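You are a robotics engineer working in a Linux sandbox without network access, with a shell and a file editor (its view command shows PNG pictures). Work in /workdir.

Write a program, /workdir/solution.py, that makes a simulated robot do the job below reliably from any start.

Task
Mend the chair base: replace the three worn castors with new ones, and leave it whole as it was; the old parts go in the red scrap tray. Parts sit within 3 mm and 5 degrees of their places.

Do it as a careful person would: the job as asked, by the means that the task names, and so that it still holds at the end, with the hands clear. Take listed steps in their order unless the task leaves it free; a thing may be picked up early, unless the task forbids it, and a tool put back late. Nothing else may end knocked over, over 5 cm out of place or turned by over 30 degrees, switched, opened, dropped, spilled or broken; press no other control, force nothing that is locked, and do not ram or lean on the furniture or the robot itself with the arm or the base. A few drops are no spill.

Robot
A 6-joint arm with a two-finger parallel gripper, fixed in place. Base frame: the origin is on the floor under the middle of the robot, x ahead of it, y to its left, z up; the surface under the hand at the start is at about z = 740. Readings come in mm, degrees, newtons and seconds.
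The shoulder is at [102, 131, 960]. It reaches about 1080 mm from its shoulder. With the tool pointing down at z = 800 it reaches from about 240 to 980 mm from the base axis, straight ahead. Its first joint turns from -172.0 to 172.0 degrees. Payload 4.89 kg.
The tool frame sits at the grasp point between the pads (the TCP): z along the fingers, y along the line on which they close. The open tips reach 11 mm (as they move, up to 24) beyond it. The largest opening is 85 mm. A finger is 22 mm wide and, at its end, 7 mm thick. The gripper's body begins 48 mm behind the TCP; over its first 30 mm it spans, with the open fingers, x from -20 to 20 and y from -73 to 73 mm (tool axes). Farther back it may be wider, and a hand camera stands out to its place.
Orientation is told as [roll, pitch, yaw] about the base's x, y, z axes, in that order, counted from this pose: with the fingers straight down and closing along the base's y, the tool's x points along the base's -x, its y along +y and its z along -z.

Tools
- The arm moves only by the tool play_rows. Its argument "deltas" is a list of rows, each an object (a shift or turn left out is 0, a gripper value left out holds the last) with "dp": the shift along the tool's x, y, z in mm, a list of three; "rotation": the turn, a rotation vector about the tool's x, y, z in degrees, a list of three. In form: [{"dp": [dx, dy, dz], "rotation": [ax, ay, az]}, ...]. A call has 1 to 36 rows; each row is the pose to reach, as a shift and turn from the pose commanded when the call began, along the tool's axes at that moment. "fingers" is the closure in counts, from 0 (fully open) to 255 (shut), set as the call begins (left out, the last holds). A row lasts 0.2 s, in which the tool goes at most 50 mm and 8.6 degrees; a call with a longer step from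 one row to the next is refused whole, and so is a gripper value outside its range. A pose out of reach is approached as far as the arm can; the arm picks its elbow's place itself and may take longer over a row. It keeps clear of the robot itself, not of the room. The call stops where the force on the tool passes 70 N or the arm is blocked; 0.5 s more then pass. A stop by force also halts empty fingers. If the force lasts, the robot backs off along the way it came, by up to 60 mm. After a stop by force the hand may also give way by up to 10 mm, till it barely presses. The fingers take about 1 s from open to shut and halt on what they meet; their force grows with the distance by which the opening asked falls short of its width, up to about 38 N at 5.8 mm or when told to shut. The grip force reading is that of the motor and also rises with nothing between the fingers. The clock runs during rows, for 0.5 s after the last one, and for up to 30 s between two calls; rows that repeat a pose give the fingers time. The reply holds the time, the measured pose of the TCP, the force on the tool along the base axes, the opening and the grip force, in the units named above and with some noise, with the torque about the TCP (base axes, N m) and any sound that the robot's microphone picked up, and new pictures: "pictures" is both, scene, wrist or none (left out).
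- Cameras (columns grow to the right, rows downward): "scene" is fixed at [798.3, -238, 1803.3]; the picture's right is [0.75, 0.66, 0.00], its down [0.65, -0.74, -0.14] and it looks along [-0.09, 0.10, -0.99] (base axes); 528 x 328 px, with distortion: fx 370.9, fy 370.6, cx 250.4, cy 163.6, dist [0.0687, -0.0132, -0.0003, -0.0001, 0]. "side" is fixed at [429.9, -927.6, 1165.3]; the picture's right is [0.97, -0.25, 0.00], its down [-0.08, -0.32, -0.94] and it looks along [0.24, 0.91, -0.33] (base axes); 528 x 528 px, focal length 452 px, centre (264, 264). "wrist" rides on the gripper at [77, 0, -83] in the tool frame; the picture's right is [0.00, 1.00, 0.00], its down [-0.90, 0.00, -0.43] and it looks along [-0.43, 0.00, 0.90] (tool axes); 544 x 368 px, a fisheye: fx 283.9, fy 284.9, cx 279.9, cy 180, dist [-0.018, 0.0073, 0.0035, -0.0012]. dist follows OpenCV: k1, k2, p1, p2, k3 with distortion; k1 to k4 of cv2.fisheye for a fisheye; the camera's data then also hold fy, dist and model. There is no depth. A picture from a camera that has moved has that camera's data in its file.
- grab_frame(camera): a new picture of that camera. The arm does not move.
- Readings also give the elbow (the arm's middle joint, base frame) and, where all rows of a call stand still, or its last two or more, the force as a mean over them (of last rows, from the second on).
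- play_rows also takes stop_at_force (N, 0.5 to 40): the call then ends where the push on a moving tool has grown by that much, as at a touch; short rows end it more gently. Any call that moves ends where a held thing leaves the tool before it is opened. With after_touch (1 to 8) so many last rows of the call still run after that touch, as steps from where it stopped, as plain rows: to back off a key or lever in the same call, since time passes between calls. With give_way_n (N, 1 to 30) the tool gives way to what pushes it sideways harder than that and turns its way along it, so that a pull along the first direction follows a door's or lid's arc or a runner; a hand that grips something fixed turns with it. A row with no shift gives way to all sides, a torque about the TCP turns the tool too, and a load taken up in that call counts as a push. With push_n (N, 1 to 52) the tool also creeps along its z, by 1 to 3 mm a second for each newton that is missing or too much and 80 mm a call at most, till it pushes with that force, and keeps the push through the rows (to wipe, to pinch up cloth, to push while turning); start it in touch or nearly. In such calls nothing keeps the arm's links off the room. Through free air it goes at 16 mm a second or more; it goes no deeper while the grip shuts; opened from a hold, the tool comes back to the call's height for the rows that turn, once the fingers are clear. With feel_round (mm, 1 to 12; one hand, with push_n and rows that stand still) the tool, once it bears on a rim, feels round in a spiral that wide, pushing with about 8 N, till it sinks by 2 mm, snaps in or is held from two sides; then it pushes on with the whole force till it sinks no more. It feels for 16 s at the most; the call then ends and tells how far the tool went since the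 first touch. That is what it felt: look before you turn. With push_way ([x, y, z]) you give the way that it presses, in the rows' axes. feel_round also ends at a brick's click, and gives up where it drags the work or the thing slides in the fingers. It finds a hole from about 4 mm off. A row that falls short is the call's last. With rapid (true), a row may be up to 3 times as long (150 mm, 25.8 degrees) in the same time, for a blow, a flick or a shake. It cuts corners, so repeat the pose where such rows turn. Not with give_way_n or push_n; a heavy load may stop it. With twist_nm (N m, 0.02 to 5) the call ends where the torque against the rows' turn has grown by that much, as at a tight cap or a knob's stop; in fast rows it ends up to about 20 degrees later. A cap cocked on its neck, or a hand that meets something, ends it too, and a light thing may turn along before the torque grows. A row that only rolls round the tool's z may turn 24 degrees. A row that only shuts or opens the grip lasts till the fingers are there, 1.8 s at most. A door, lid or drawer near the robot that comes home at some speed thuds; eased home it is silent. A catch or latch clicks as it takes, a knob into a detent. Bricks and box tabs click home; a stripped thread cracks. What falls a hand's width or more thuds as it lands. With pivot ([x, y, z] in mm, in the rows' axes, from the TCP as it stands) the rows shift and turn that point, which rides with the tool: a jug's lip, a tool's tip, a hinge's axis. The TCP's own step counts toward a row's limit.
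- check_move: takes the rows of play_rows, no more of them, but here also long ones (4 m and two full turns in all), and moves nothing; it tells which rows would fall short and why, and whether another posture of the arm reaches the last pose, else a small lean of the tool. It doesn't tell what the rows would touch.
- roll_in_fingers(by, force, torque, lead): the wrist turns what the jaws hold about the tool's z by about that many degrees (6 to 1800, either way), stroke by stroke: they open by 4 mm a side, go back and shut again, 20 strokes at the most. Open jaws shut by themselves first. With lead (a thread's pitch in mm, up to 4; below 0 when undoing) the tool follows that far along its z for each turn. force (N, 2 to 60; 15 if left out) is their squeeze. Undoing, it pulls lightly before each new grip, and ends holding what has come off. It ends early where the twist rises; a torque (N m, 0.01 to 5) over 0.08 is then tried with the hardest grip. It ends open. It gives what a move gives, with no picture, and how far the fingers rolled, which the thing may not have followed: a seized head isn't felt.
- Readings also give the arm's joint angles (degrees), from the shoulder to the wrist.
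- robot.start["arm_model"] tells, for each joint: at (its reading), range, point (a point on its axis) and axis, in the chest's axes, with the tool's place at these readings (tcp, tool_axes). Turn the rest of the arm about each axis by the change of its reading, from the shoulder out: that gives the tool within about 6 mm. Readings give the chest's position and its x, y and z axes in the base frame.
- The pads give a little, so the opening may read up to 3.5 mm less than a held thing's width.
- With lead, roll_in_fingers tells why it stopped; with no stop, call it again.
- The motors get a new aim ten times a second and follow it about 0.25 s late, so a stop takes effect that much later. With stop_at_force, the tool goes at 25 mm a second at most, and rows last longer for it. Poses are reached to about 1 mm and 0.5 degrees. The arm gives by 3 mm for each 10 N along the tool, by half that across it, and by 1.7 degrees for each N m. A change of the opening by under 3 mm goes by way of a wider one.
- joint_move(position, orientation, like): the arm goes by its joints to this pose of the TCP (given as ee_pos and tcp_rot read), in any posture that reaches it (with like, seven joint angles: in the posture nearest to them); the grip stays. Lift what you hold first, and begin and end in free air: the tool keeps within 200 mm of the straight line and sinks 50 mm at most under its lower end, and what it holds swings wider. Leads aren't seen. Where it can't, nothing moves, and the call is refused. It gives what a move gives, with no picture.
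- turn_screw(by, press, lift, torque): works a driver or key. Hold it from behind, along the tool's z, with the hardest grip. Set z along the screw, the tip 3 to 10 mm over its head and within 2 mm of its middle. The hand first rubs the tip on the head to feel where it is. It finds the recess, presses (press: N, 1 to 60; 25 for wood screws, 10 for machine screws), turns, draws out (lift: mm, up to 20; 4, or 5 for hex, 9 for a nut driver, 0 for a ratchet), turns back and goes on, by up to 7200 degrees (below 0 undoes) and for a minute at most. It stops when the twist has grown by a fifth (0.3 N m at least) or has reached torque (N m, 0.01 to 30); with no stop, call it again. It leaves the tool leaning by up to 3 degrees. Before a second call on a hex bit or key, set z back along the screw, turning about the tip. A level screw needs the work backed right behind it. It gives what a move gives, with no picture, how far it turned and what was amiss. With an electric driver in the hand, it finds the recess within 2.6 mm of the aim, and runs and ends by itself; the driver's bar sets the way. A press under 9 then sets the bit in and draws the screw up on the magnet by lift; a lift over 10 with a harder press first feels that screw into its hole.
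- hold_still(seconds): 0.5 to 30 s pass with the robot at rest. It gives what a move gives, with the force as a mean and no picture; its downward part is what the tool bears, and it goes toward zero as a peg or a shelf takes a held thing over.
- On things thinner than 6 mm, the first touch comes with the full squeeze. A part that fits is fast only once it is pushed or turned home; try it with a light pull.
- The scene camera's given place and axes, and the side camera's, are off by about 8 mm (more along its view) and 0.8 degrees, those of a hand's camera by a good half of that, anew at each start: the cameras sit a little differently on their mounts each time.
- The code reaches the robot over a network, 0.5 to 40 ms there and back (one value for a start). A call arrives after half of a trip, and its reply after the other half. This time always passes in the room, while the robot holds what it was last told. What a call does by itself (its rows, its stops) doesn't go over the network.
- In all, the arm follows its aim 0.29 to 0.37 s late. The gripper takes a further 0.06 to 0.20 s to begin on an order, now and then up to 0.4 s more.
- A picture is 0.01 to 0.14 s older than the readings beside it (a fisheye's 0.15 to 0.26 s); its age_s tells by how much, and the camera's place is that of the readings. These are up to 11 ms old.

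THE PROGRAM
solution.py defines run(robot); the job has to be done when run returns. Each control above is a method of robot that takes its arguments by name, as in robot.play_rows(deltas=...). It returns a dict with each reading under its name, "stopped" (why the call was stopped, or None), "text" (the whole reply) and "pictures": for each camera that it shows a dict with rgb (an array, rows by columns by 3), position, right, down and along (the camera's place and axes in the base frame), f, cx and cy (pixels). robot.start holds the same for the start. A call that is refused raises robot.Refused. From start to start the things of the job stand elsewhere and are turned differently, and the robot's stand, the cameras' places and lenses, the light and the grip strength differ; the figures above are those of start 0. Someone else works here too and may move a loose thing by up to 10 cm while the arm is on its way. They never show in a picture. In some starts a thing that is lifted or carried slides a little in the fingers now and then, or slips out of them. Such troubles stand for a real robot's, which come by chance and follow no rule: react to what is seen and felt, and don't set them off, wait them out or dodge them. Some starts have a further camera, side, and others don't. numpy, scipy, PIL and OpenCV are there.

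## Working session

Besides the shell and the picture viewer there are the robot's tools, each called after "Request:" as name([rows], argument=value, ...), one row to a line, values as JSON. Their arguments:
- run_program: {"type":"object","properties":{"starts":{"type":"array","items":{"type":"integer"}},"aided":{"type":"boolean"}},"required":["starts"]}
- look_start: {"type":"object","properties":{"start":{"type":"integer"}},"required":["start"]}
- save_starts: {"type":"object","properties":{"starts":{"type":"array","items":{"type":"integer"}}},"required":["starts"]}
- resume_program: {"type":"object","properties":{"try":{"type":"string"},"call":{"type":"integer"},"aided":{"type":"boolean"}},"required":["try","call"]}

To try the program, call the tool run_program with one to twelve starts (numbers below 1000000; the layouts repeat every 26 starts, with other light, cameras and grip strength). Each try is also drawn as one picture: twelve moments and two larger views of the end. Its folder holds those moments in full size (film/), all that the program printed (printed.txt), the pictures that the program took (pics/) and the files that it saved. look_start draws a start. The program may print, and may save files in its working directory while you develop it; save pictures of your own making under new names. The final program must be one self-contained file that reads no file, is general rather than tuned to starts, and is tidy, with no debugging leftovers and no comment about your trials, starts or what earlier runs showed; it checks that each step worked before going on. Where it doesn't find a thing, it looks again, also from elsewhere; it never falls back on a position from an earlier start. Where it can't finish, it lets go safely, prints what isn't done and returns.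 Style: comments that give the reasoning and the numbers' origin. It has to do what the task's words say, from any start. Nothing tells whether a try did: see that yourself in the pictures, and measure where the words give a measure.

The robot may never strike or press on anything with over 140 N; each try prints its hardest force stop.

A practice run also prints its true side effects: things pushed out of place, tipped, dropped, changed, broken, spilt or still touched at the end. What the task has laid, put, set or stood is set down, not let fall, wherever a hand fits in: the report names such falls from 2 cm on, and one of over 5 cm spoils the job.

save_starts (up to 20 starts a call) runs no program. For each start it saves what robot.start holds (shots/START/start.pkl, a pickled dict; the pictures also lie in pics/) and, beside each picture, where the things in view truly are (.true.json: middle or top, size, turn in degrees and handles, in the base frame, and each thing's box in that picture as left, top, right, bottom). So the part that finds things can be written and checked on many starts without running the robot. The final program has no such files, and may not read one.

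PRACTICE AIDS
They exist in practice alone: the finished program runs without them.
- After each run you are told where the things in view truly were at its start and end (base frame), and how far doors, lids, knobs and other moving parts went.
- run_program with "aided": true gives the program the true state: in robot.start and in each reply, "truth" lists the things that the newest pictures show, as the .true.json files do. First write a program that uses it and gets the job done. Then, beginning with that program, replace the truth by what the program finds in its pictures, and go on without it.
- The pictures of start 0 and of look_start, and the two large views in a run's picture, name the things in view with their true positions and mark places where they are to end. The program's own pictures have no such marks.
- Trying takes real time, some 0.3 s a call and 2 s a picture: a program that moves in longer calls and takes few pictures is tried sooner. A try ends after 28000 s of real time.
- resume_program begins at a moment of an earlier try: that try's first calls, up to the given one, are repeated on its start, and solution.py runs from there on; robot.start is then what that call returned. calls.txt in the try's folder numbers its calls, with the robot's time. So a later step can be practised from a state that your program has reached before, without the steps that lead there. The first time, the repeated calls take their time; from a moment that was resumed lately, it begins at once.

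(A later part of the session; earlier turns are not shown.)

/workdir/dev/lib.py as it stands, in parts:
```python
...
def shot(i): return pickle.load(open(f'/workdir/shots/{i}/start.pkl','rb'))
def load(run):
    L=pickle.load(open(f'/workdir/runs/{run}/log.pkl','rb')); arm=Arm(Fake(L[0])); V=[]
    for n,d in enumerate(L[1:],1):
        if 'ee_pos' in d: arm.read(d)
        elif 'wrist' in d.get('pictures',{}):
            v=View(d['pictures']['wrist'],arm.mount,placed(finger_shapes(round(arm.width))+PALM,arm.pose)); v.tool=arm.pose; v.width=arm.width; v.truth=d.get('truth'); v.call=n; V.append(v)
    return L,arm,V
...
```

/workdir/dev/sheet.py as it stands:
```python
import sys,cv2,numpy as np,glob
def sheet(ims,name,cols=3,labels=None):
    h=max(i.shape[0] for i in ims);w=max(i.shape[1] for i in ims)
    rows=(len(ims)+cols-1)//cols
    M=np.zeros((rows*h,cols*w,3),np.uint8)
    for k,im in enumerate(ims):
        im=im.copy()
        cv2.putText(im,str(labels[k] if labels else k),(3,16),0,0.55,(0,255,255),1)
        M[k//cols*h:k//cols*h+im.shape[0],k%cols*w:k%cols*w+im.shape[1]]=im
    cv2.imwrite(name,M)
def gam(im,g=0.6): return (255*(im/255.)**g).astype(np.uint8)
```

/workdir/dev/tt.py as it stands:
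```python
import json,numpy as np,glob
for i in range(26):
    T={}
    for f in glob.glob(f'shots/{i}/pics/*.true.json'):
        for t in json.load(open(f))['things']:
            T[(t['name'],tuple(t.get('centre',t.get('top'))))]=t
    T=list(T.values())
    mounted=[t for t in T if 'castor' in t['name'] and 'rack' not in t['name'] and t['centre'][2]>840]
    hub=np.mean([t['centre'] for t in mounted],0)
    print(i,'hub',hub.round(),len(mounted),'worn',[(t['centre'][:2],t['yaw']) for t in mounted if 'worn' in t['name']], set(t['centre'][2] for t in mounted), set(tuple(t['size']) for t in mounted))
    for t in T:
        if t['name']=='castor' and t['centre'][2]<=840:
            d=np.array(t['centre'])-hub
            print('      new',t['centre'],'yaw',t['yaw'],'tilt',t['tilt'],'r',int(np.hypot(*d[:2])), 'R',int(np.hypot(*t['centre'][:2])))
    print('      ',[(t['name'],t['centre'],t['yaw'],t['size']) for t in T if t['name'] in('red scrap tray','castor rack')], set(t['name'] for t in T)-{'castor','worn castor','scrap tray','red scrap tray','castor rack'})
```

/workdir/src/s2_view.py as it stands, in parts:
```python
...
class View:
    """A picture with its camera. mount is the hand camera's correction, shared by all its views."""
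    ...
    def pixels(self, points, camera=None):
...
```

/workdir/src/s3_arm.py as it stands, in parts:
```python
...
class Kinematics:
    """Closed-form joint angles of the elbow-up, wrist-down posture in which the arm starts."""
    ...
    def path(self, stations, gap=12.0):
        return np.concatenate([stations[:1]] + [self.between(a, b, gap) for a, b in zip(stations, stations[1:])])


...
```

View /workdir/start0/pics/000_scene.png

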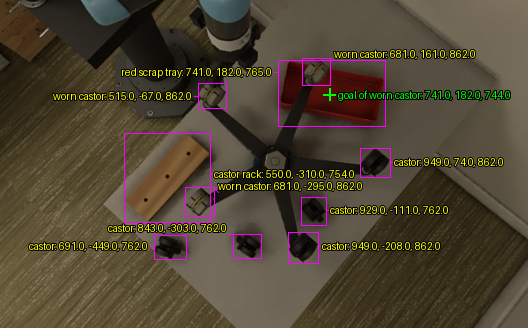

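```bash
cd /workdir && python3 dev/tt.py | cut -c1-230 | head -120; python3 - <<'E'
import pickle
L=pickle.load(open('/workdir/runs/009_start35/log.pkl','rb'))
print(L[-1]['text']); print(L[-2]['text'] if 'text' in L[-2] else ''); print(L[-3]['text'])
E
tail -5 runs/009_start35/calls.txt | cut -c1-600
```

```text
0 hub [755. -67. 862.] 5 worn [([515.0, -67.0], -90.0), ([681.0, -295.0], -90.0), ([681.0, 161.0], -90.0)] {862.0} {(59.0, 46.0, 83.0)}
      new [929.0, -111.0, 762.0] yaw -11.0 tilt 42 r 179 R 935
      new [691.0, -449.0, 762.0] yaw 19.0 tilt 42 r 387 R 824
      new [843.0, -303.0, 762.0] yaw -170.0 tilt 42 r 251 R 895
       [('red scrap tray', [741.0, 182.0, 765.0], -150.0, [280.0, 130.0, 50.0]), ('castor rack', [550.0, -310.0, 754.0], 0.0, [90.0, 256.0, 28.0])] set()
1 hub [ 555. -167.  862.] 5 worn [([315.0, -167.0], -90.0), ([481.0, -395.0], -90.0), ([481.0, 61.0], -90.0)] {862.0} {(59.0, 46.0, 83.0)}
      new [437.0, -301.0, 762.0] yaw 153.0 tilt 43 r 178 R 530
      new [387.0, -567.0, 763.0] yaw -136.0 tilt 90 r 433 R 686
      new [600.0, -290.0, 778.0] yaw 106.0 tilt 146 r 130 R 666
       [('castor rack', [322.0, -385.0, 754.0], -1.0, [90.0, 256.0, 28.0])] set()
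2 hub [ 755. -217.  862.] 5 worn [([515.0, -217.0], -90.0), ([681.0, -445.0], -90.0), ([681.0, 11.0], -90.0)] {862.0} {(59.0, 46.0, 83.0)}
      new [653.0, -332.0, 762.0] yaw 58.0 tilt 42 r 153 R 732
      new [764.0, -450.0, 762.0] yaw -43.0 tilt 43 r 233 R 886
      new [752.0, -522.0, 778.0] yaw 3.0 tilt 146 r 305 R 915
       [] set()
3 hub [ 655. -117.  862.] 5 worn [([415.0, -117.0], -90.0), ([581.0, -345.0], -90.0), ([581.0, 111.0], -90.0)] {862.0} {(59.0, 46.0, 83.0)}
      new [420.0, -198.0, 762.0] yaw -143.0 tilt 43 r 248 R 464
      new [664.0, -456.0, 762.0] yaw -180.0 tilt 42 r 339 R 805
      new [696.0, -265.0, 764.0] yaw 37.0 tilt 71 r 153 R 744
       [('castor rack', [451.0, -357.0, 754.0], 1.0, [90.0, 256.0, 28.0])] set()
4 hub [ 655. -217.  862.] 5 worn [([415.0, -217.0], -90.0), ([581.0, -445.0], -90.0), ([581.0, 11.0], -90.0)] {862.0} {(59.0, 46.0, 83.0)}
      new [644.0, -465.0, 762.0] yaw -30.0 tilt 43 r 248 R 794
      new [545.0, -353.0, 762.0] yaw 10.0 tilt 43 r 174 R 649
      new [563.0, -557.0, 762.0] yaw -15.0 tilt 42 r 352 R 791
       [('red scrap tray', [610.0, 102.0, 765.0], 172.0, [280.0, 130.0, 50.0])] set()
5 hub [655. -67. 862.] 5 worn [([415.0, -67.0], -90.0), ([581.0, -295.0], -90.0), ([581.0, 161.0], -90.0)] {862.0} {(59.0, 46.0, 83.0)}
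      new [703.0, -437.0, 778.0] yaw -84.0 tilt 146 r 373 R 827
      new [542.0, -351.0, 773.0] yaw -166.0 tilt 117 r 305 R 645
      new [709.0, -343.0, 778.0] yaw -81.0 tilt 146 r 281 R 787
       [('red scrap tray', [567.0, 259.0, 765.0], 69.0, [280.0, 130.0, 50.0])] set()
6 hub [655. -17. 862.] 5 worn [([415.0, -17.0], -90.0), ([581.0, -245.0], -90.0), ([581.0, 211.0], -90.0)] {862.0} {(59.0, 46.0, 83.0)}
      new [765.0, -390.0, 778.0] yaw -119.0 tilt 146 r 388 R 858
      new [426.0, -197.0, 784.0] yaw 179.0 tilt 18 r 291 R 469
      new [471.0, -77.0, 763.0] yaw 109.0 tilt 90 r 193 R 477
       [('red scrap tray', [568.0, 264.0, 765.0], 44.0, [280.0, 130.0, 50.0])] set()
7 hub [585. 256. 862.] 5 worn [([755.0, 426.0], 135.0), ([476.0, 470.0], 135.0), ([799.0, 147.0], 135.0)] {862.0} {(59.0, 46.0, 83.0)}
      new [346.0, 292.0, 778.0] yaw 174.0 tilt 146 r 241 R 452
      new [773.0, 199.0, 773.0] yaw -31.0 tilt 117 r 196 R 798
      new [427.0, 387.0, 762.0] yaw 162.0 tilt 43 r 205 R 576
       [] set()
8 hub [ 705. -167.  862.] 5 worn [([465.0, -167.0], -90.0), ([631.0, -395.0], -90.0), ([631.0, 61.0], -90.0)] {862.0} {(59.0, 46.0, 83.0)}
      new [566.0, -123.0, 773.0] yaw -46.0 tilt 117 r 145 R 579
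      new [641.0, -497.0, 762.0] yaw 174.0 tilt 42 r 336 R 811
      new [794.0, -486.0, 778.0] yaw -8.0 tilt 146 r 331 R 930
       [('castor rack', [500.0, -410.0, 754.0], 0.0, [90.0, 256.0, 28.0]), ('red scrap tray', [736.0, 107.0, 765.0], 33.0, [280.0, 130.0, 50.0])] set()
9 hub [ 605. -167.  862.] 5 worn [([365.0, -167.0], -90.0), ([531.0, -395.0], -90.0), ([531.0, 61.0], -90.0)] {862.0} {(59.0, 46.0, 83.0)}
      new [327.0, -303.0, 763.0] yaw -136.0 tilt 90 r 309 R 445
      new [561.0, -389.0, 773.0] yaw -171.0 tilt 117 r 226 R 682
      new [582.0, -451.0, 763.0] yaw -24.0 tilt 90 r 284 R 736
       [('castor rack', [458.0, -423.0, 754.0], 21.0, [90.0, 256.0, 28.0])] set()
10 hub [ 755. -117.  862.] 5 worn [([515.0, -117.0], -90.0), ([681.0, -345.0], -90.0), ([681.0, 112.0], -90.0)] {862.0} {(59.0, 46.0, 83.0)}
      new [620.0, -74.0, 778.0] yaw -45.0 tilt 146 r 141 R 624
      new [678.0, -234.0, 762.0] yaw -90.0 tilt 42 r 140 R 717
      new [602.0, -300.0, 763.0] yaw -50.0 tilt 90 r 238 R 672
       [('castor rack', [530.0, -362.0, 754.0], 2.0, [90.0, 256.0, 28.0])] set()
11 hub [ 655. -167.  862.] 5 worn [([415.0, -167.0], -90.0), ([581.0, -395.0], -90.0), ([581.0, 61.0], -90.0)] {862.0} {(59.0, 46.0, 83.0)}
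      new [706.0, -307.0, 773.0] yaw 126.0 tilt 117 r 149 R 769
      new [884.0, -368.0, 762.0] yaw -166.0 tilt 42 r 304 R 957
      new [465.0, -441.0, 784.0] yaw 4.0 tilt 18 r 333 R 640
       [('castor rack', [432.0, -327.0, 754.0], 2.0, [90.0, 256.0, 28.0])] set()
12 hub [705. -67. 862.] 5 worn [([465.0, -67.0], -90.0), ([631.0, -295.0], -90.0), ([631.0, 161.0], -90.0)] {862.0} {(59.0, 46.0, 83.0)}
      new [434.0, -288.0, 763.0] yaw 171.0 tilt 90 r 349 R 520
      new [736.0, -289.0, 762.0] yaw 3.0 tilt 42 r 224 R 790
      new [524.0, -332.0, 781.0] yaw -161.0 tilt 8 r 320 R 620
       [('castor rack', [548.0, -218.0, 754.0], 8.0, [90.0, 256.0, 28.0])] set()
13 hub [ 705. -167.  862.] 5 worn [([465.0, -167.0], -90.0), ([631.0, -395.0], -90.0), ([631.0, 61.0], -90.0)] {862.0} {(59.0, 46.0, 83.0)}
      new [826.0, -183.0, 762.0] yaw 135.0 tilt 43 r 122 R 846
      new [587.0, -229.0, 778.0] yaw -4.0 tilt 146 r 133 R 630
      new [455.0, -457.0, 784.0] yaw -129.0 tilt 17 r 382 R 644
       [('castor rack', [493.0, -428.0, 754.0], -1.0, [90.0, 256.0, 28.0])] set()
14 hub [ 555. -217.  862.] 5 worn [([315.0, -217.0], -90.0), ([481.0, -445.0], -90.0), ([481.0, 11.0], -90.0)] {862.0} {(59.0, 46.0, 83.0)}
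      new [570.0, -446.0, 762.0] yaw 71.0 tilt 43 r 229 R 723
      new [498.0, -516.0, 764.0] yaw -73.0 tilt 71 r 304 R 717
      new [415.0, -302.0, 773.0] yaw -33.0 tilt 117 r 163 R 513
       [('red scrap tray', [424.0, 28.0, 765.0], -136.0, [280.0, 130.0, 50.0])] set()
15 hub [605. -67. 862.] 5 worn [([365.0, -67.0], -90.0), ([531.0, -295.0], -90.0), ([531.0, 161.0], -90.0)] {862.0} {(59.0, 46.0, 83.0)}
      new [758.0, -405.0, 778.0] yaw -105.0 tilt 146 r 371 R 859
      new [487.0, -206.0, 781.0] yaw 122.0 tilt 8 r 182 R 528
      new [352.0, -337.0, 762.0] yaw 69.0 tilt 42 r 370 R 487
       [('castor rack', [473.0, -329.0, 754.0], -9.0, [90.0, 256.0, 28.0])] set()
16 hub [ 605. -117.  862.] 5 worn [([365.0, -117.0], -90.0), ([531.0, -345.0], -90.0), ([531.0, 111.0], -90.0)] {862.0} {(59.0, 46.0, 83.0)}
      new [600.0, -442.0, 762.0] yaw 164.0 tilt 42 r 325 R 745
      new [631.0, -245.0, 773.0] yaw 82.0 tilt 117 r 130 R 676
      new [409.0, -335.0, 781.0] yaw 2.0 tilt 8 r 293 R 528
       [('red scrap tray', [613.0, 73.0, 765.0], -3.0, [280.0, 130.0, 50.0])] set()
17 hub [ 655. -117.  862.] 5 worn [([415.0, -117.0], -90.0), ([581.0, -345.0], -90.0), ([581.0, 111.0], -90.0)] {862.0} {(59.0, 46.0, 83.0)}
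      new [766.0, -336.0, 764.0] yaw 93.0 tilt 71 r 245 R 836
      new [649.0, -335.0, 762.0] yaw 177.0 tilt 43 r 218 R 730
      new [588.0, -402.0, 773.0] yaw 114.0 tilt 117 r 292 R 712
       [('castor rack', [450.0, -360.0, 754.0], 0.0, [90.0, 256.0, 28.0])] set()
18 hub [655. -17. 862.] 5 worn [([415.0, -17.0], -90.0), ([581.0, -245.0], -90.0), ([581.0, 211.0], -90.0)] {862.0} {(59.0, 46.0, 83.0)}
      new [743.0, -276.0, 778.0] yaw -9.0 tilt 146 r 273 R 792
      new [896.0, -39.0, 762.0] yaw 139.0 tilt 42 r 242 R 896
      new [531.0, -123.0, 780.0] yaw -18.0 tilt 7 r 163 R 545
       [('castor rack', [482.0, -169.0, 754.0], 4.0, [90.0, 256.0, 28.0])] set()
19 hub [555. -67. 862.] 5 worn [([315.0, -67.0], -90.0), ([481.0, -295.0], -90.0), ([481.0, 161.0], -90.0)] {862.0} {(59.0, 46.0, 83.0)}
      new [717.0, -133.0, 762.0] yaw -29.0 tilt 43 r 174 R 729
      new [686.0, -349.0, 778.0] yaw 8.0 tilt 146 r 310 R 769
      new [311.0, -165.0, 781.0] yaw 90.0 tilt 8 r 262 R 352
       [('castor rack', [333.0, -288.0, 754.0], 4.0, [90.0, 256.0, 28.0])] set()
20 hub [511. 345. 862.] 5 worn [([341.0, 175.0], -45.0), ([619.0, 131.0], -45.0), ([297.0, 454.0], -45.0)] {862.0} {(59.0, 46.0, 83.0)}
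      new [396.0, 291.0, 762.0] yaw 153.0 tilt 42 r 126 R 491
      new [603.0, 63.0, 763.0] yaw 22.0 tilt 90 r 296 R 606
      new [614.0, -67.0, 764.0] yaw -120.0 tilt 71 r 424 R 617
       [('red scrap tray', [206.0, 441.0, 765.0], 0.0, [280.0, 130.0, 50.0])] set()
21 hub [ 380. -546.  862.] 5 worn [([211.0, -376.0], -135.0), ([166.0, -655.0], -135.0), ([489.0, -332.0], -135.0)] {862.0} {(59.0, 46.0, 83.0)}
      new [274.0, -677.0, 762.0] yaw 11.0 tilt 42 r 168 R 730
      new [302.0, -798.0, 762.0] yaw -135.0 tilt 42 r 263 R 853
      new [60.0, -613.0, 784.0] yaw -67.0 tilt 18 r 327 R 615
       [('red scrap tray', [499.0, -290.0, 765.0], -58.0, [280.0, 130.0, 50.0])] set()
22 hub [ 605. -167.  862.] 5 worn [([365.0, -167.0], -90.0), ([531.0, -395.0], -90.0), ([531.0, 61.0], -90.0)] {862.0} {(59.0, 46.0, 83.0)}
      new [693.0, -322.0, 773.0] yaw 77.0 tilt 117 r 178 R 764
      new [617.0, -458.0, 762.0] yaw -73.0 tilt 42 r 291 R 768
      new [487.0, -309.0, 762.0] yaw 163.0 tilt 42 r 184 R 576
       [('castor rack', [400.0, -410.0, 754.0], 0.0, [90.0, 256.0, 28.0])] set()
23 hub [655. -67. 862.] 5 worn [([415.0, -67.0], -90.0), ([581.0, -295.0], -90.0), ([581.0, 161.0], -90.0)] {862.0} {(59.0, 46.0, 83.0)}
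      new [485.0, -149.0, 763.0] yaw -92.0 tilt 90 r 188 R 507
      new [713.0, -210.0, 762.0] yaw 110.0 tilt 43 r 154 R 743
      new [600.0, -345.0, 773.0] yaw 105.0 tilt 117 r 283 R 692
       [('castor rack', [440.0, -304.0, 754.0], -7.0, [90.0, 256.0, 28.0])] set()
t: 18.1
ee_pos: [355.0, -48.9, 1014.3]
tcp_rot: [-0.5, 30.1, 163.4]
ft_force: [-0.8, -0.2, 0.6]
wrist_torque: [-0.02, -0.04, -0.03]
grip_width: 85.4
grasp_force: 0.0
joint angles: [-53.3, -59.0, 0.0, 148.6, 114.2, 72.1, 147.1]
elbow: [-152.6, 296.1, 1177.7]
joints allow a turn about the tool's z of: [20.0, -320.0]
the upper arm leant on something, up to 74 N
chest position: [-0.1, -1.1, 959.9]
chest axes: [[1.0, 0.0, 0.0001], [0.0, 1.0, 0.0014], [-0.0001, -0.0014, 1.0]]
hardest press of base, trunk or arm so far: 62 N
stops so far: 1
stopped in row 15: the arm was blocked; the commanded pose is now the measured one
taken
t: 14.4
ee_pos: [644.9, 26.4, 1039.2]
tcp_rot: [7.4, 4.4, -118.1]
ft_force: [-0.5, -0.5, 0.5]
wrist_torque: [-0.02, 0.0, -0.02]
grip_width: 85.4
grasp_force: 0.1
joint angles: [-11.5, 8.1, 0.0, 99.2, 115.6, 87.9, 107.0]
elbow: [118.0, -7.4, 1381.9]
joints allow a turn about the tool's z of: [60.0, -280.0]
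chest position: [0.1, 0.1, 960.0]
chest axes: [[1.0, 0.0, 0.0], [0.0, 1.0, 0.0], [0.0, 0.0, 1.0]]
4 11.1 s play_rows
5 11.1 s grab_frame
6 14.4 s play_rows
7 14.4 s grab_frame
8 18.1 s play_rows
```

```bash
cd /workdir && ls runs/009_start35 runs/009_start35/film | head -40; python3 - <<'E'
import sys; sys.path.insert(0,'dev')
from lib import *
ims=[]
for i in range(26):
    s=shot(i)
    if 'side' in s['pictures']: ims.append((i,cv2.resize(gam(np.asarray(s['pictures']['side']['rgb'])[:,:,::-1]),None,fx=.6,fy=.6)))
print([i for i,_ in ims])
sheet([m for _,m in ims],'dev/a.png',5,[i for i,_ in ims])
E
```

```text
runs/009_start35:
calls.txt
film
film.png
log.pkl
pics
printed.txt
solution.py

runs/009_start35/film:
00_0s.png
01_0s.png
02_0s.png
03_0s.png
04_0s.png
05_11s.png
06_11s.png
07_18s.png
08_18s.png
09_18s.png
10_18s.png
11_18s.png
[0, 1, 2, 3, 4, 5, 6, 7, 8, 9, 10, 11, 12, 13, 14, 15, 16, 17, 18, 19, 20, 21, 22, 23, 24, 25]
```

View /workdir/dev/a.png

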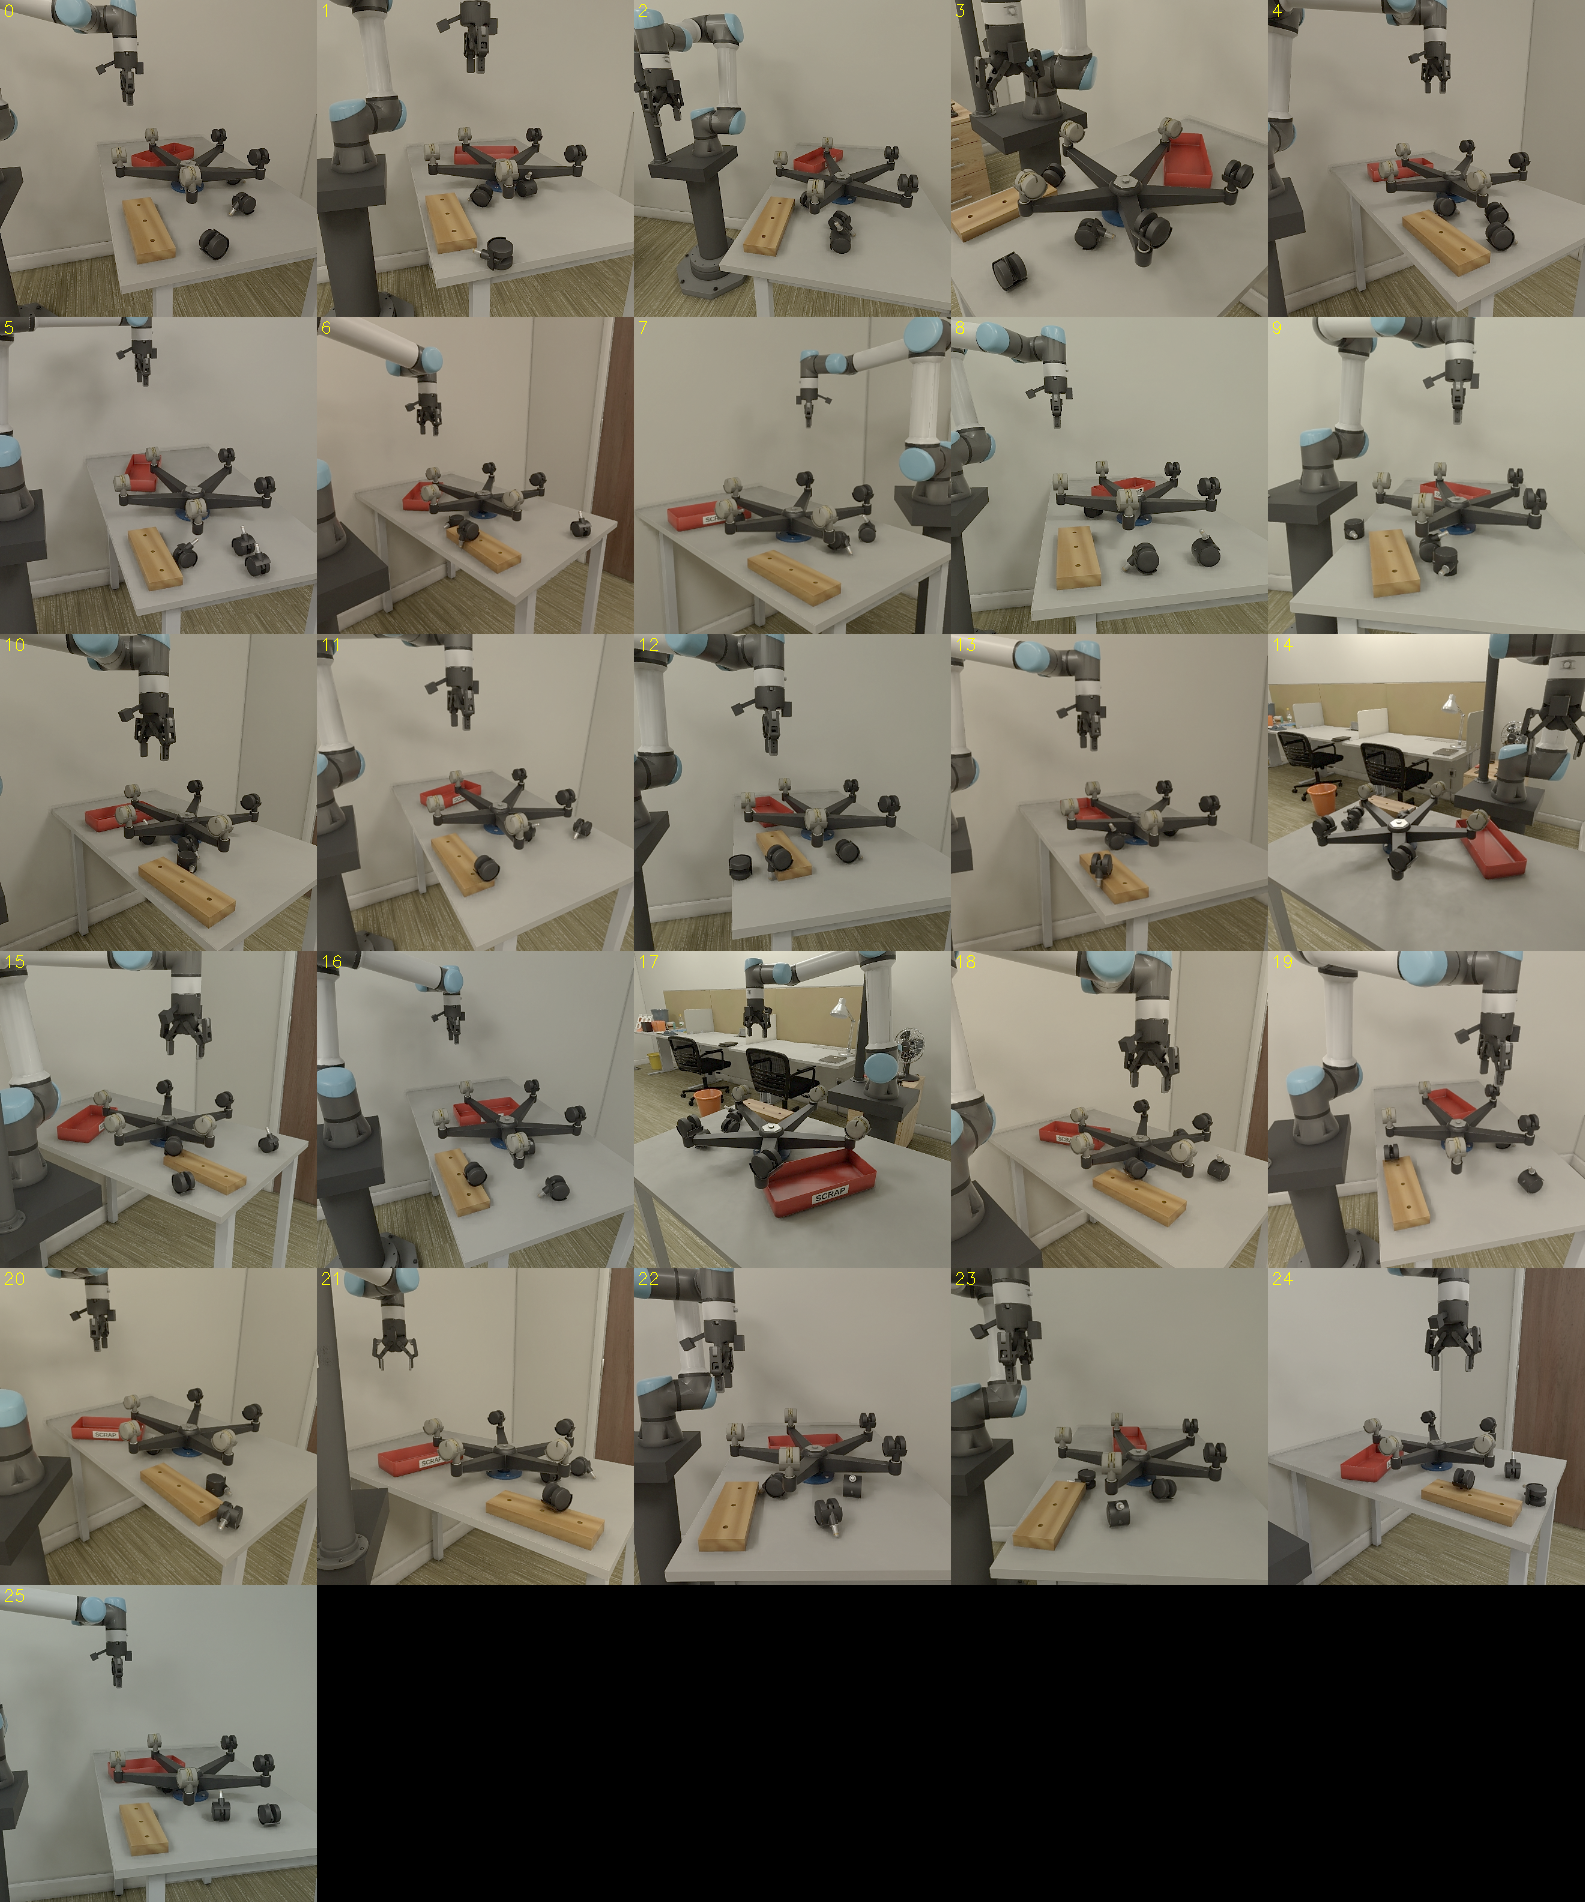

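```bash
cd /workdir && python3 - <<'E'
import sys; sys.path.insert(0,'dev')
from lib import *
ims=[gam(cv2.imread('runs/009_start35/film/11_18s.png'))]
for i in (2,3,14,21,15):
    s=shot(i); v=View(s['pictures']['side'])
    im=gam(np.asarray(s['pictures']['side']['rgb'])[:,:,::-1]).copy()
    for x,y,c in ((0,0,(0,255,0)),(-150,0,(0,0,255)),(-150,150,(255,0,0))):
        for z in range(800,1800,20):
            q=v.pixels(np.array([x,y,z])); cv2.circle(im,(int(q[0]),int(q[1])),1,c,-1)
    ims.append(im); print(i,v.eye,s['arm_model']['point'][0])
sheet(ims,'dev/a.png',3)
E
```

```text
2 [  749.7 -1054.9  1197.9] [60.0, 0.0, 0.0]
3 [1165.9 -628.4 1272.9] [60.0, 0.0, 0.0]
14 [1150.8  232.  1254.7] [60.0, 0.0, 0.0]
21 [-572.4 -328.1 1113.7] [60.0, 0.0, 0.0]
15 [-466.7 -912.4 1320.9] [60.0, 0.0, 0.0]
```

View /workdir/dev/a.png

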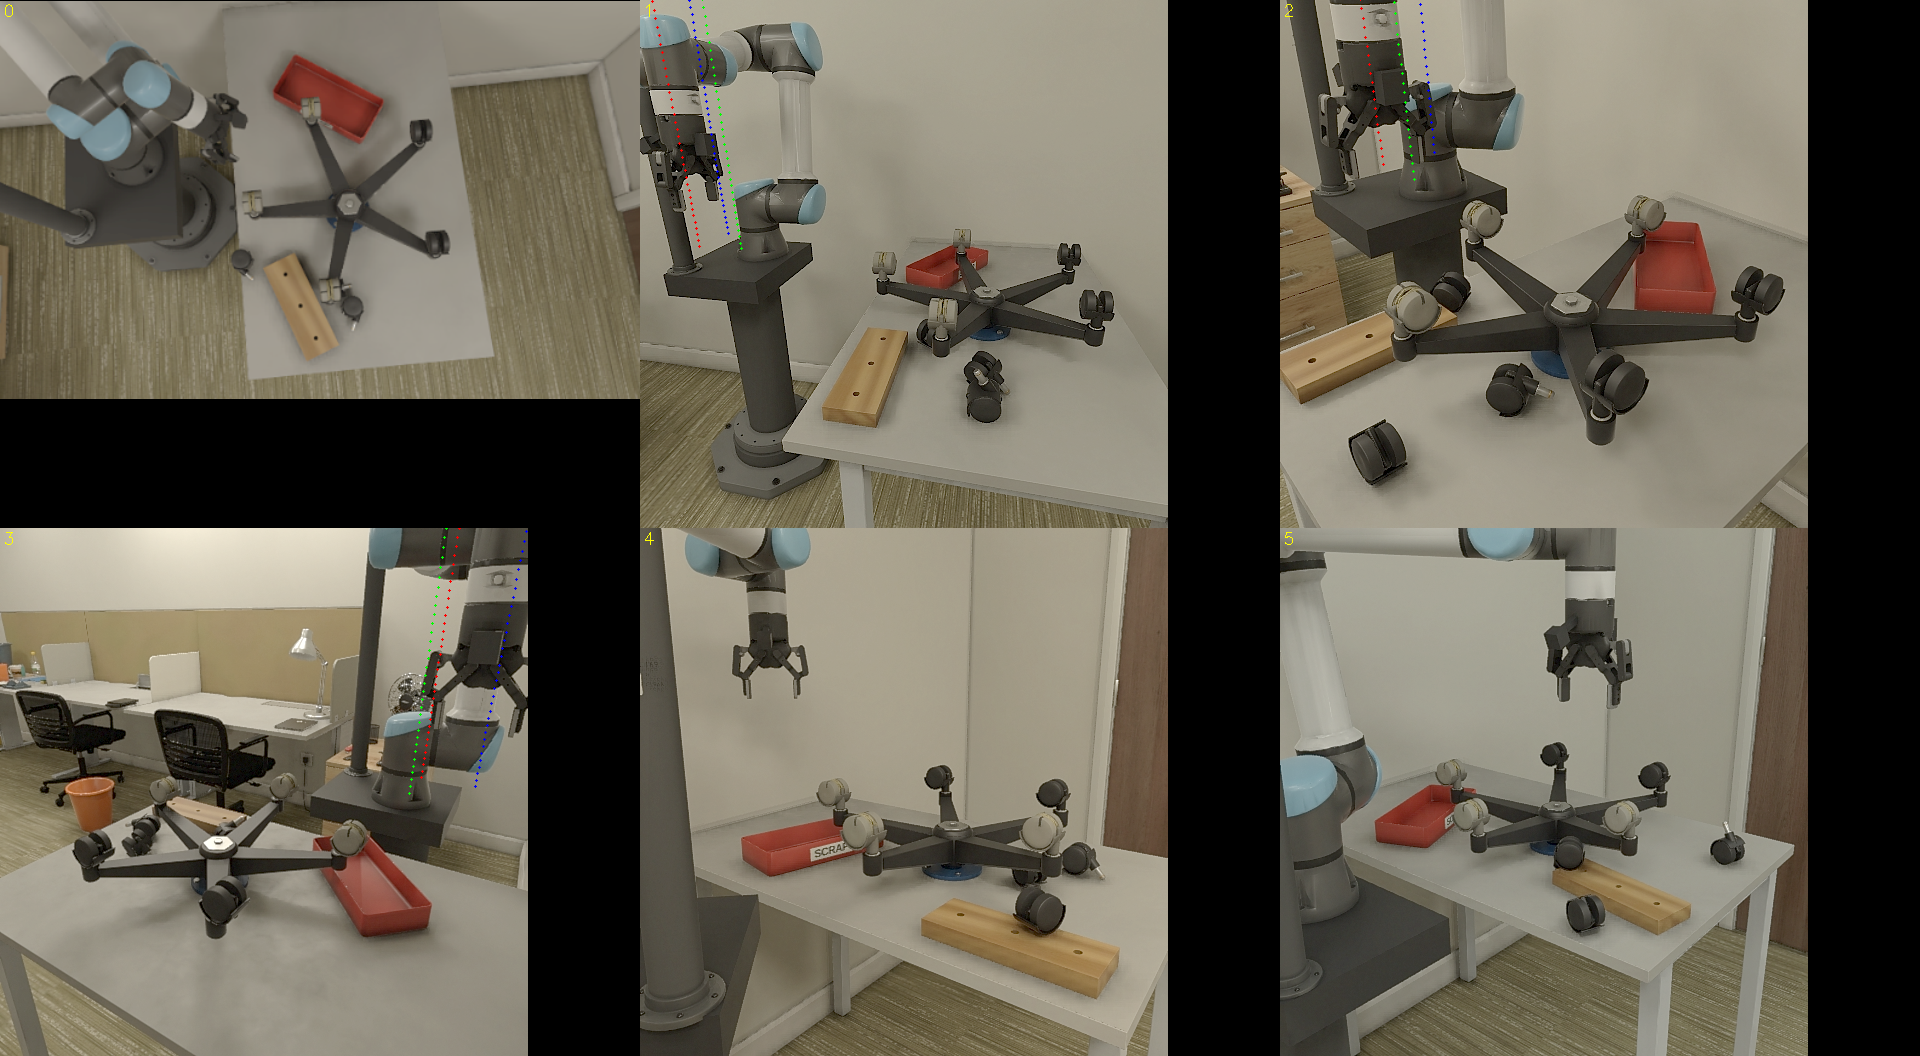

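```bash
cd /workdir && python3 - <<'E'
import sys; sys.path.insert(0,'dev')
from lib import *
from scipy.optimize import least_squares
obs={2:(683-640,269),3:(1335-1280,188),14:(360,772-528),21:(681-640,998-528),15:(1296-1280,978-528)}
V={i:View(shot(i)['pictures']['side']) for i in obs}
r=least_squares(lambda p:np.concatenate([V[i].pixels(p)-obs[i] for i in obs]),[-100,-100,800]); print(r.x,r.fun)
for i in obs:
    r=least_squares(lambda p:V[i].pixels([*p,800])-obs[i],[-100,-100]); print(i,r.x)
k=Kinematics(shot(0)); print(vars(k))
for i in range(26): 
    s=shot(i); print(i,s['ee_pos'],s['tcp_rot'],s['chest position'],s['joint angles'])
E
```

```text
[ -72.4  -167.34  794.81] [ 1.05 -1.54 -2.21  2.87  0.5   4.5  -0.65 -4.73 -2.73  3.85]
2 [ -56.21 -189.65]
3 [ -72.77 -161.04]
14 [ -97.57 -178.52]
21 [ -88.84 -172.76]
15 [ -69.06 -169.59]
{'base': array([ 60.1,   0.1, 959.9]), 'tool': np.float64(242.08094000000014), 'upper': np.float64(425.0162422562919), 'fore': np.float64(392.02122220746946), 'hand': np.float64(100.07025791754712), 'shoulder_side': np.float64(138.04805), 'fore_side': np.float64(6.939280000000003), 'wrist_side': np.float64(133.974218521152), 'limits': array([[-170.,  170.],
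       [ -95.,  112.],
       [  14.,  164.],
       [ -66.,  273.],
       [  14.,  166.],
       [-175.,  175.]])}
0 [560.2, -19.2, 1047.2] [0.0, 0.0, 0.0] [0.1, 0.1, 959.9] [-17.7, 0.3, 0.0, 103.8, 104.1, 90.0, -17.7]
1 [420.3, -307.6, 1131.5] [0.0, 0.0, 0.0] [-0.0, 0.2, 960.1] [-56.9, -5.1, 0.0, 96.5, 91.4, 90.0, -57.0]
2 [204.3, -414.5, 1057.3] [0.0, 0.0, 0.0] [0.1, 0.0, 960.0] [-88.6, -8.9, 0.0, 110.8, 101.9, 90.0, -88.6]
3 [479.6, -306.7, 1035.6] [0.0, 0.0, 0.0] [-0.1, 0.1, 960.0] [-51.1, 3.4, 0.0, 102.4, 105.8, 90.0, -51.1]
4 [623.1, -162.9, 1113.9] [0.0, 0.0, 0.1] [0.2, 0.1, 960.0] [-29.4, 10.8, 0.0, 82.4, 93.2, 90.0, -29.4]
5 [568.9, 258.1, 1135.7] [0.0, 0.0, 0.0] [-0.2, -0.3, 960.1] [13.3, 8.5, 0.0, 81.9, 90.4, 90.0, 13.3]
6 [536.3, 162.9, 1062.8] [0.2, 0.1, 0.1] [0.0, 0.0, 959.9] [3.3, 0.2, 0.0, 101.6, 101.8, 89.8, 3.3]
7 [541.4, -177.0, 1065.5] [0.0, 0.0, 0.1] [-0.2, 0.1, 959.9] [-35.3, 1.5, 0.0, 99.9, 101.4, 90.0, -35.4]
8 [461.9, -82.8, 1053.6] [0.0, 0.0, 0.0] [0.1, 0.1, 960.0] [-30.7, -13.1, 0.0, 114.6, 101.5, 90.0, -30.7]
9 [601.2, -225.1, 1066.9] [0.0, 0.0, 0.1] [0.1, -0.0, 960.0] [-35.8, 11.4, 0.0, 88.5, 100.0, 90.0, -35.9]
10 [541.4, -224.0, 1068.4] [0.0, 0.0, 0.1] [0.2, 0.1, 960.0] [-39.6, 3.9, 0.0, 97.0, 100.9, 90.0, -39.6]
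11 [492.4, -206.5, 1131.8] [-0.1, 0.0, 0.1] [-0.0, -0.1, 959.9] [-41.8, -4.3, 0.0, 95.8, 91.5, 90.0, -41.8]
12 [524.4, -233.8, 1054.0] [-0.1, 0.0, 0.1] [-0.0, 0.2, 960.0] [-41.7, 2.7, 0.0, 100.3, 103.1, 90.0, -41.7]
13 [522.2, -190.1, 1068.6] [0.0, 0.0, 0.1] [-0.1, -0.1, 960.1] [-37.9, -0.5, 0.0, 101.4, 101.0, 90.0, -37.9]
14 [511.8, 182.2, 1114.7] [0.0, 0.0, 0.0] [0.2, 0.1, 959.9] [6.0, -3.0, 0.0, 97.1, 94.1, 90.0, 6.0]
15 [391.6, -310.5, 1122.4] [0.0, 0.0, 0.0] [0.2, -0.0, 960.0] [-60.3, -7.8, 0.0, 100.2, 92.4, 90.0, -60.3]
16 [535.1, 297.8, 1040.1] [0.0, -0.1, 0.0] [0.1, 0.0, 960.0] [18.3, 8.7, 0.0, 95.8, 104.6, 90.0, 18.2]
17 [315.7, -511.1, 1045.2] [0.0, 0.0, 0.0] [-0.2, -0.0, 960.1] [-77.0, 10.1, 0.0, 93.4, 103.4, 90.0, -77.1]
18 [488.2, -193.2, 1059.9] [0.0, 0.0, 0.1] [0.0, -0.0, 960.0] [-40.9, -4.5, 0.0, 106.5, 102.1, 90.0, -40.9]
19 [568.6, -281.0, 1071.4] [0.0, 0.0, 0.0] [-0.0, 0.2, 960.1] [-42.3, 10.7, 0.0, 88.8, 99.4, 90.0, -42.3]
20 [211.0, 381.7, 1095.9] [0.0, 0.0, 0.0] [-0.1, -0.0, 959.9] [49.4, -14.0, 0.0, 109.0, 95.0, 90.0, 49.4]
21 [518.1, -215.8, 1079.7] [0.0, 0.0, 0.0] [-0.1, -0.0, 960.0] [-40.5, 0.1, 0.0, 99.1, 99.3, 90.0, -40.5]
22 [370.0, -299.6, 1032.8] [0.0, 0.0, 0.0] [0.1, 0.1, 960.1] [-62.1, -9.2, 0.0, 114.7, 105.5, 90.0, -62.2]
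23 [369.0, -285.0, 1077.3] [0.0, 0.0, 0.1] [-0.0, -0.2, 959.9] [-61.3, -12.2, 0.0, 110.4, 98.2, 90.0, -61.3]
24 [547.4, -297.4, 1105.2] [0.0, 0.0, 0.0] [0.1, -0.1, 959.9] [-45.0, 8.7, 0.0, 86.1, 94.8, 90.0, -45.0]
25 [497.2, 177.0, 1092.7] [0.0, 0.0, 0.0] [0.1, -0.0, 960.0] [5.5, -5.0, 0.0, 102.1, 97.1, 90.0, 5.5]
```

```bash
cd /workdir && cat dev/tt.py; python3 - <<'E'
import sys; sys.path.insert(0,'dev')
from lib import *
L,arm,V=load('009_start27')
print(len(V)); 
for t in V[0].truth: print(t)
print(L[1].keys()); print([ (k,type(v)) for k,v in L[2].items()])
ims=[gam(np.asarray(v.lens['rgb'])[:,:,::-1]) for v in V[:12]]
sheet(ims,'dev/a.png',3)
E
```

```text
import json,numpy as np,glob
for i in range(26):
    T={}
    for f in glob.glob(f'shots/{i}/pics/*.true.json'):
        for t in json.load(open(f))['things']:
            T[(t['name'],tuple(t.get('centre',t.get('top'))))]=t
    T=list(T.values())
    mounted=[t for t in T if 'castor' in t['name'] and 'rack' not in t['name'] and t['centre'][2]>840]
    hub=np.mean([t['centre'] for t in mounted],0)
    print(i,'hub',hub.round(),len(mounted),'worn',[(t['centre'][:2],t['yaw']) for t in mounted if 'worn' in t['name']], set(t['centre'][2] for t in mounted), set(tuple(t['size']) for t in mounted))
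    for t in T:
        if t['name']=='castor' and t['centre'][2]<=840:
            d=np.array(t['centre'])-hub
            print('      new',t['centre'],'yaw',t['yaw'],'tilt',t['tilt'],'r',int(np.hypot(*d[:2])), 'R',int(np.hypot(*t['centre'][:2])))
    print('      ',[(t['name'],t['centre'],t['yaw'],t['size']) for t in T if t['name'] in('red scrap tray','castor rack')], set(t['name'] for t in T)-{'castor','worn castor','scrap tray','red scrap tray','castor rack'})
21
{'name': 'castor', 'centre': [437.0, -301.0, 762.0], 'size': [59.0, 46.0, 83.0], 'yaw': 153.0, 'tilt': 43, 'foot_top_z': [707.0, 817.0]}
{'name': 'castor', 'centre': [387.0, -567.0, 763.0], 'size': [59.0, 46.0, 83.0], 'yaw': -136.0, 'tilt': 90, 'foot_top_z': [740.0, 786.0]}
{'name': 'castor', 'centre': [749.0, -308.0, 862.0], 'size': [59.0, 46.0, 83.0], 'yaw': -90.0, 'tilt': 0, 'foot_top_z': [820.0, 904.0]}
{'name': 'castor', 'centre': [749.0, -26.0, 862.0], 'size': [59.0, 46.0, 83.0], 'yaw': -90.0, 'tilt': 0, 'foot_top_z': [820.0, 904.0]}
{'name': 'castor', 'centre': [600.0, -290.0, 778.0], 'size': [59.0, 46.0, 83.0], 'yaw': 106.0, 'tilt': 146, 'foot_top_z': [727.0, 829.0]}
{'name': 'worn castor', 'centre': [315.0, -167.0, 862.0], 'size': [59.0, 46.0, 83.0], 'yaw': -90.0, 'tilt': 0, 'foot_top_z': [820.0, 904.0]}
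{'name': 'worn castor', 'centre': [481.0, -395.0, 862.0], 'size': [59.0, 46.0, 83.0], 'yaw': -90.0, 'tilt': 0, 'foot_top_z': [820.0, 904.0]}
{'name': 'worn castor', 'centre': [481.0, 61.0, 862.0], 'size': [59.0, 46.0, 83.0], 'yaw': -90.0, 'tilt': 0, 'foot_top_z': [820.0, 904.0]}
{'name': 'scrap tray', 'top': [589.0, 106.0, 744.0], 'size': [274.0, 124.0], 'yaw': 166.0}
{'name': 'red scrap tray', 'centre': [589.0, 106.0, 765.0], 'size': [280.0, 130.0, 50.0], 'yaw': 166.0, 'tilt': 0, 'foot_top_z': [740.0, 790.0]}
dict_keys(['stopped', 'text', 'taken', 'truth', 'pictures'])
[('stopped', <class 'NoneType'>), ('text', <class 'str'>), ('t', <class 'float'>), ('ee_pos', <class 'list'>), ('tcp_rot', <class 'list'>), ('ft_force', <class 'list'>), ('wrist_torque', <class 'list'>), ('grip_width', <class 'float'>), ('grasp_force', <class 'float'>), ('joint angles', <class 'list'>), ('elbow', <class 'list'>), ("joints allow a turn about the tool's z of", <class 'list'>), ('chest position', <class 'list'>), ('chest axes', <class 'list'>), ('truth', <class 'list'>), ('pictures', <class 'dict'>)]
```

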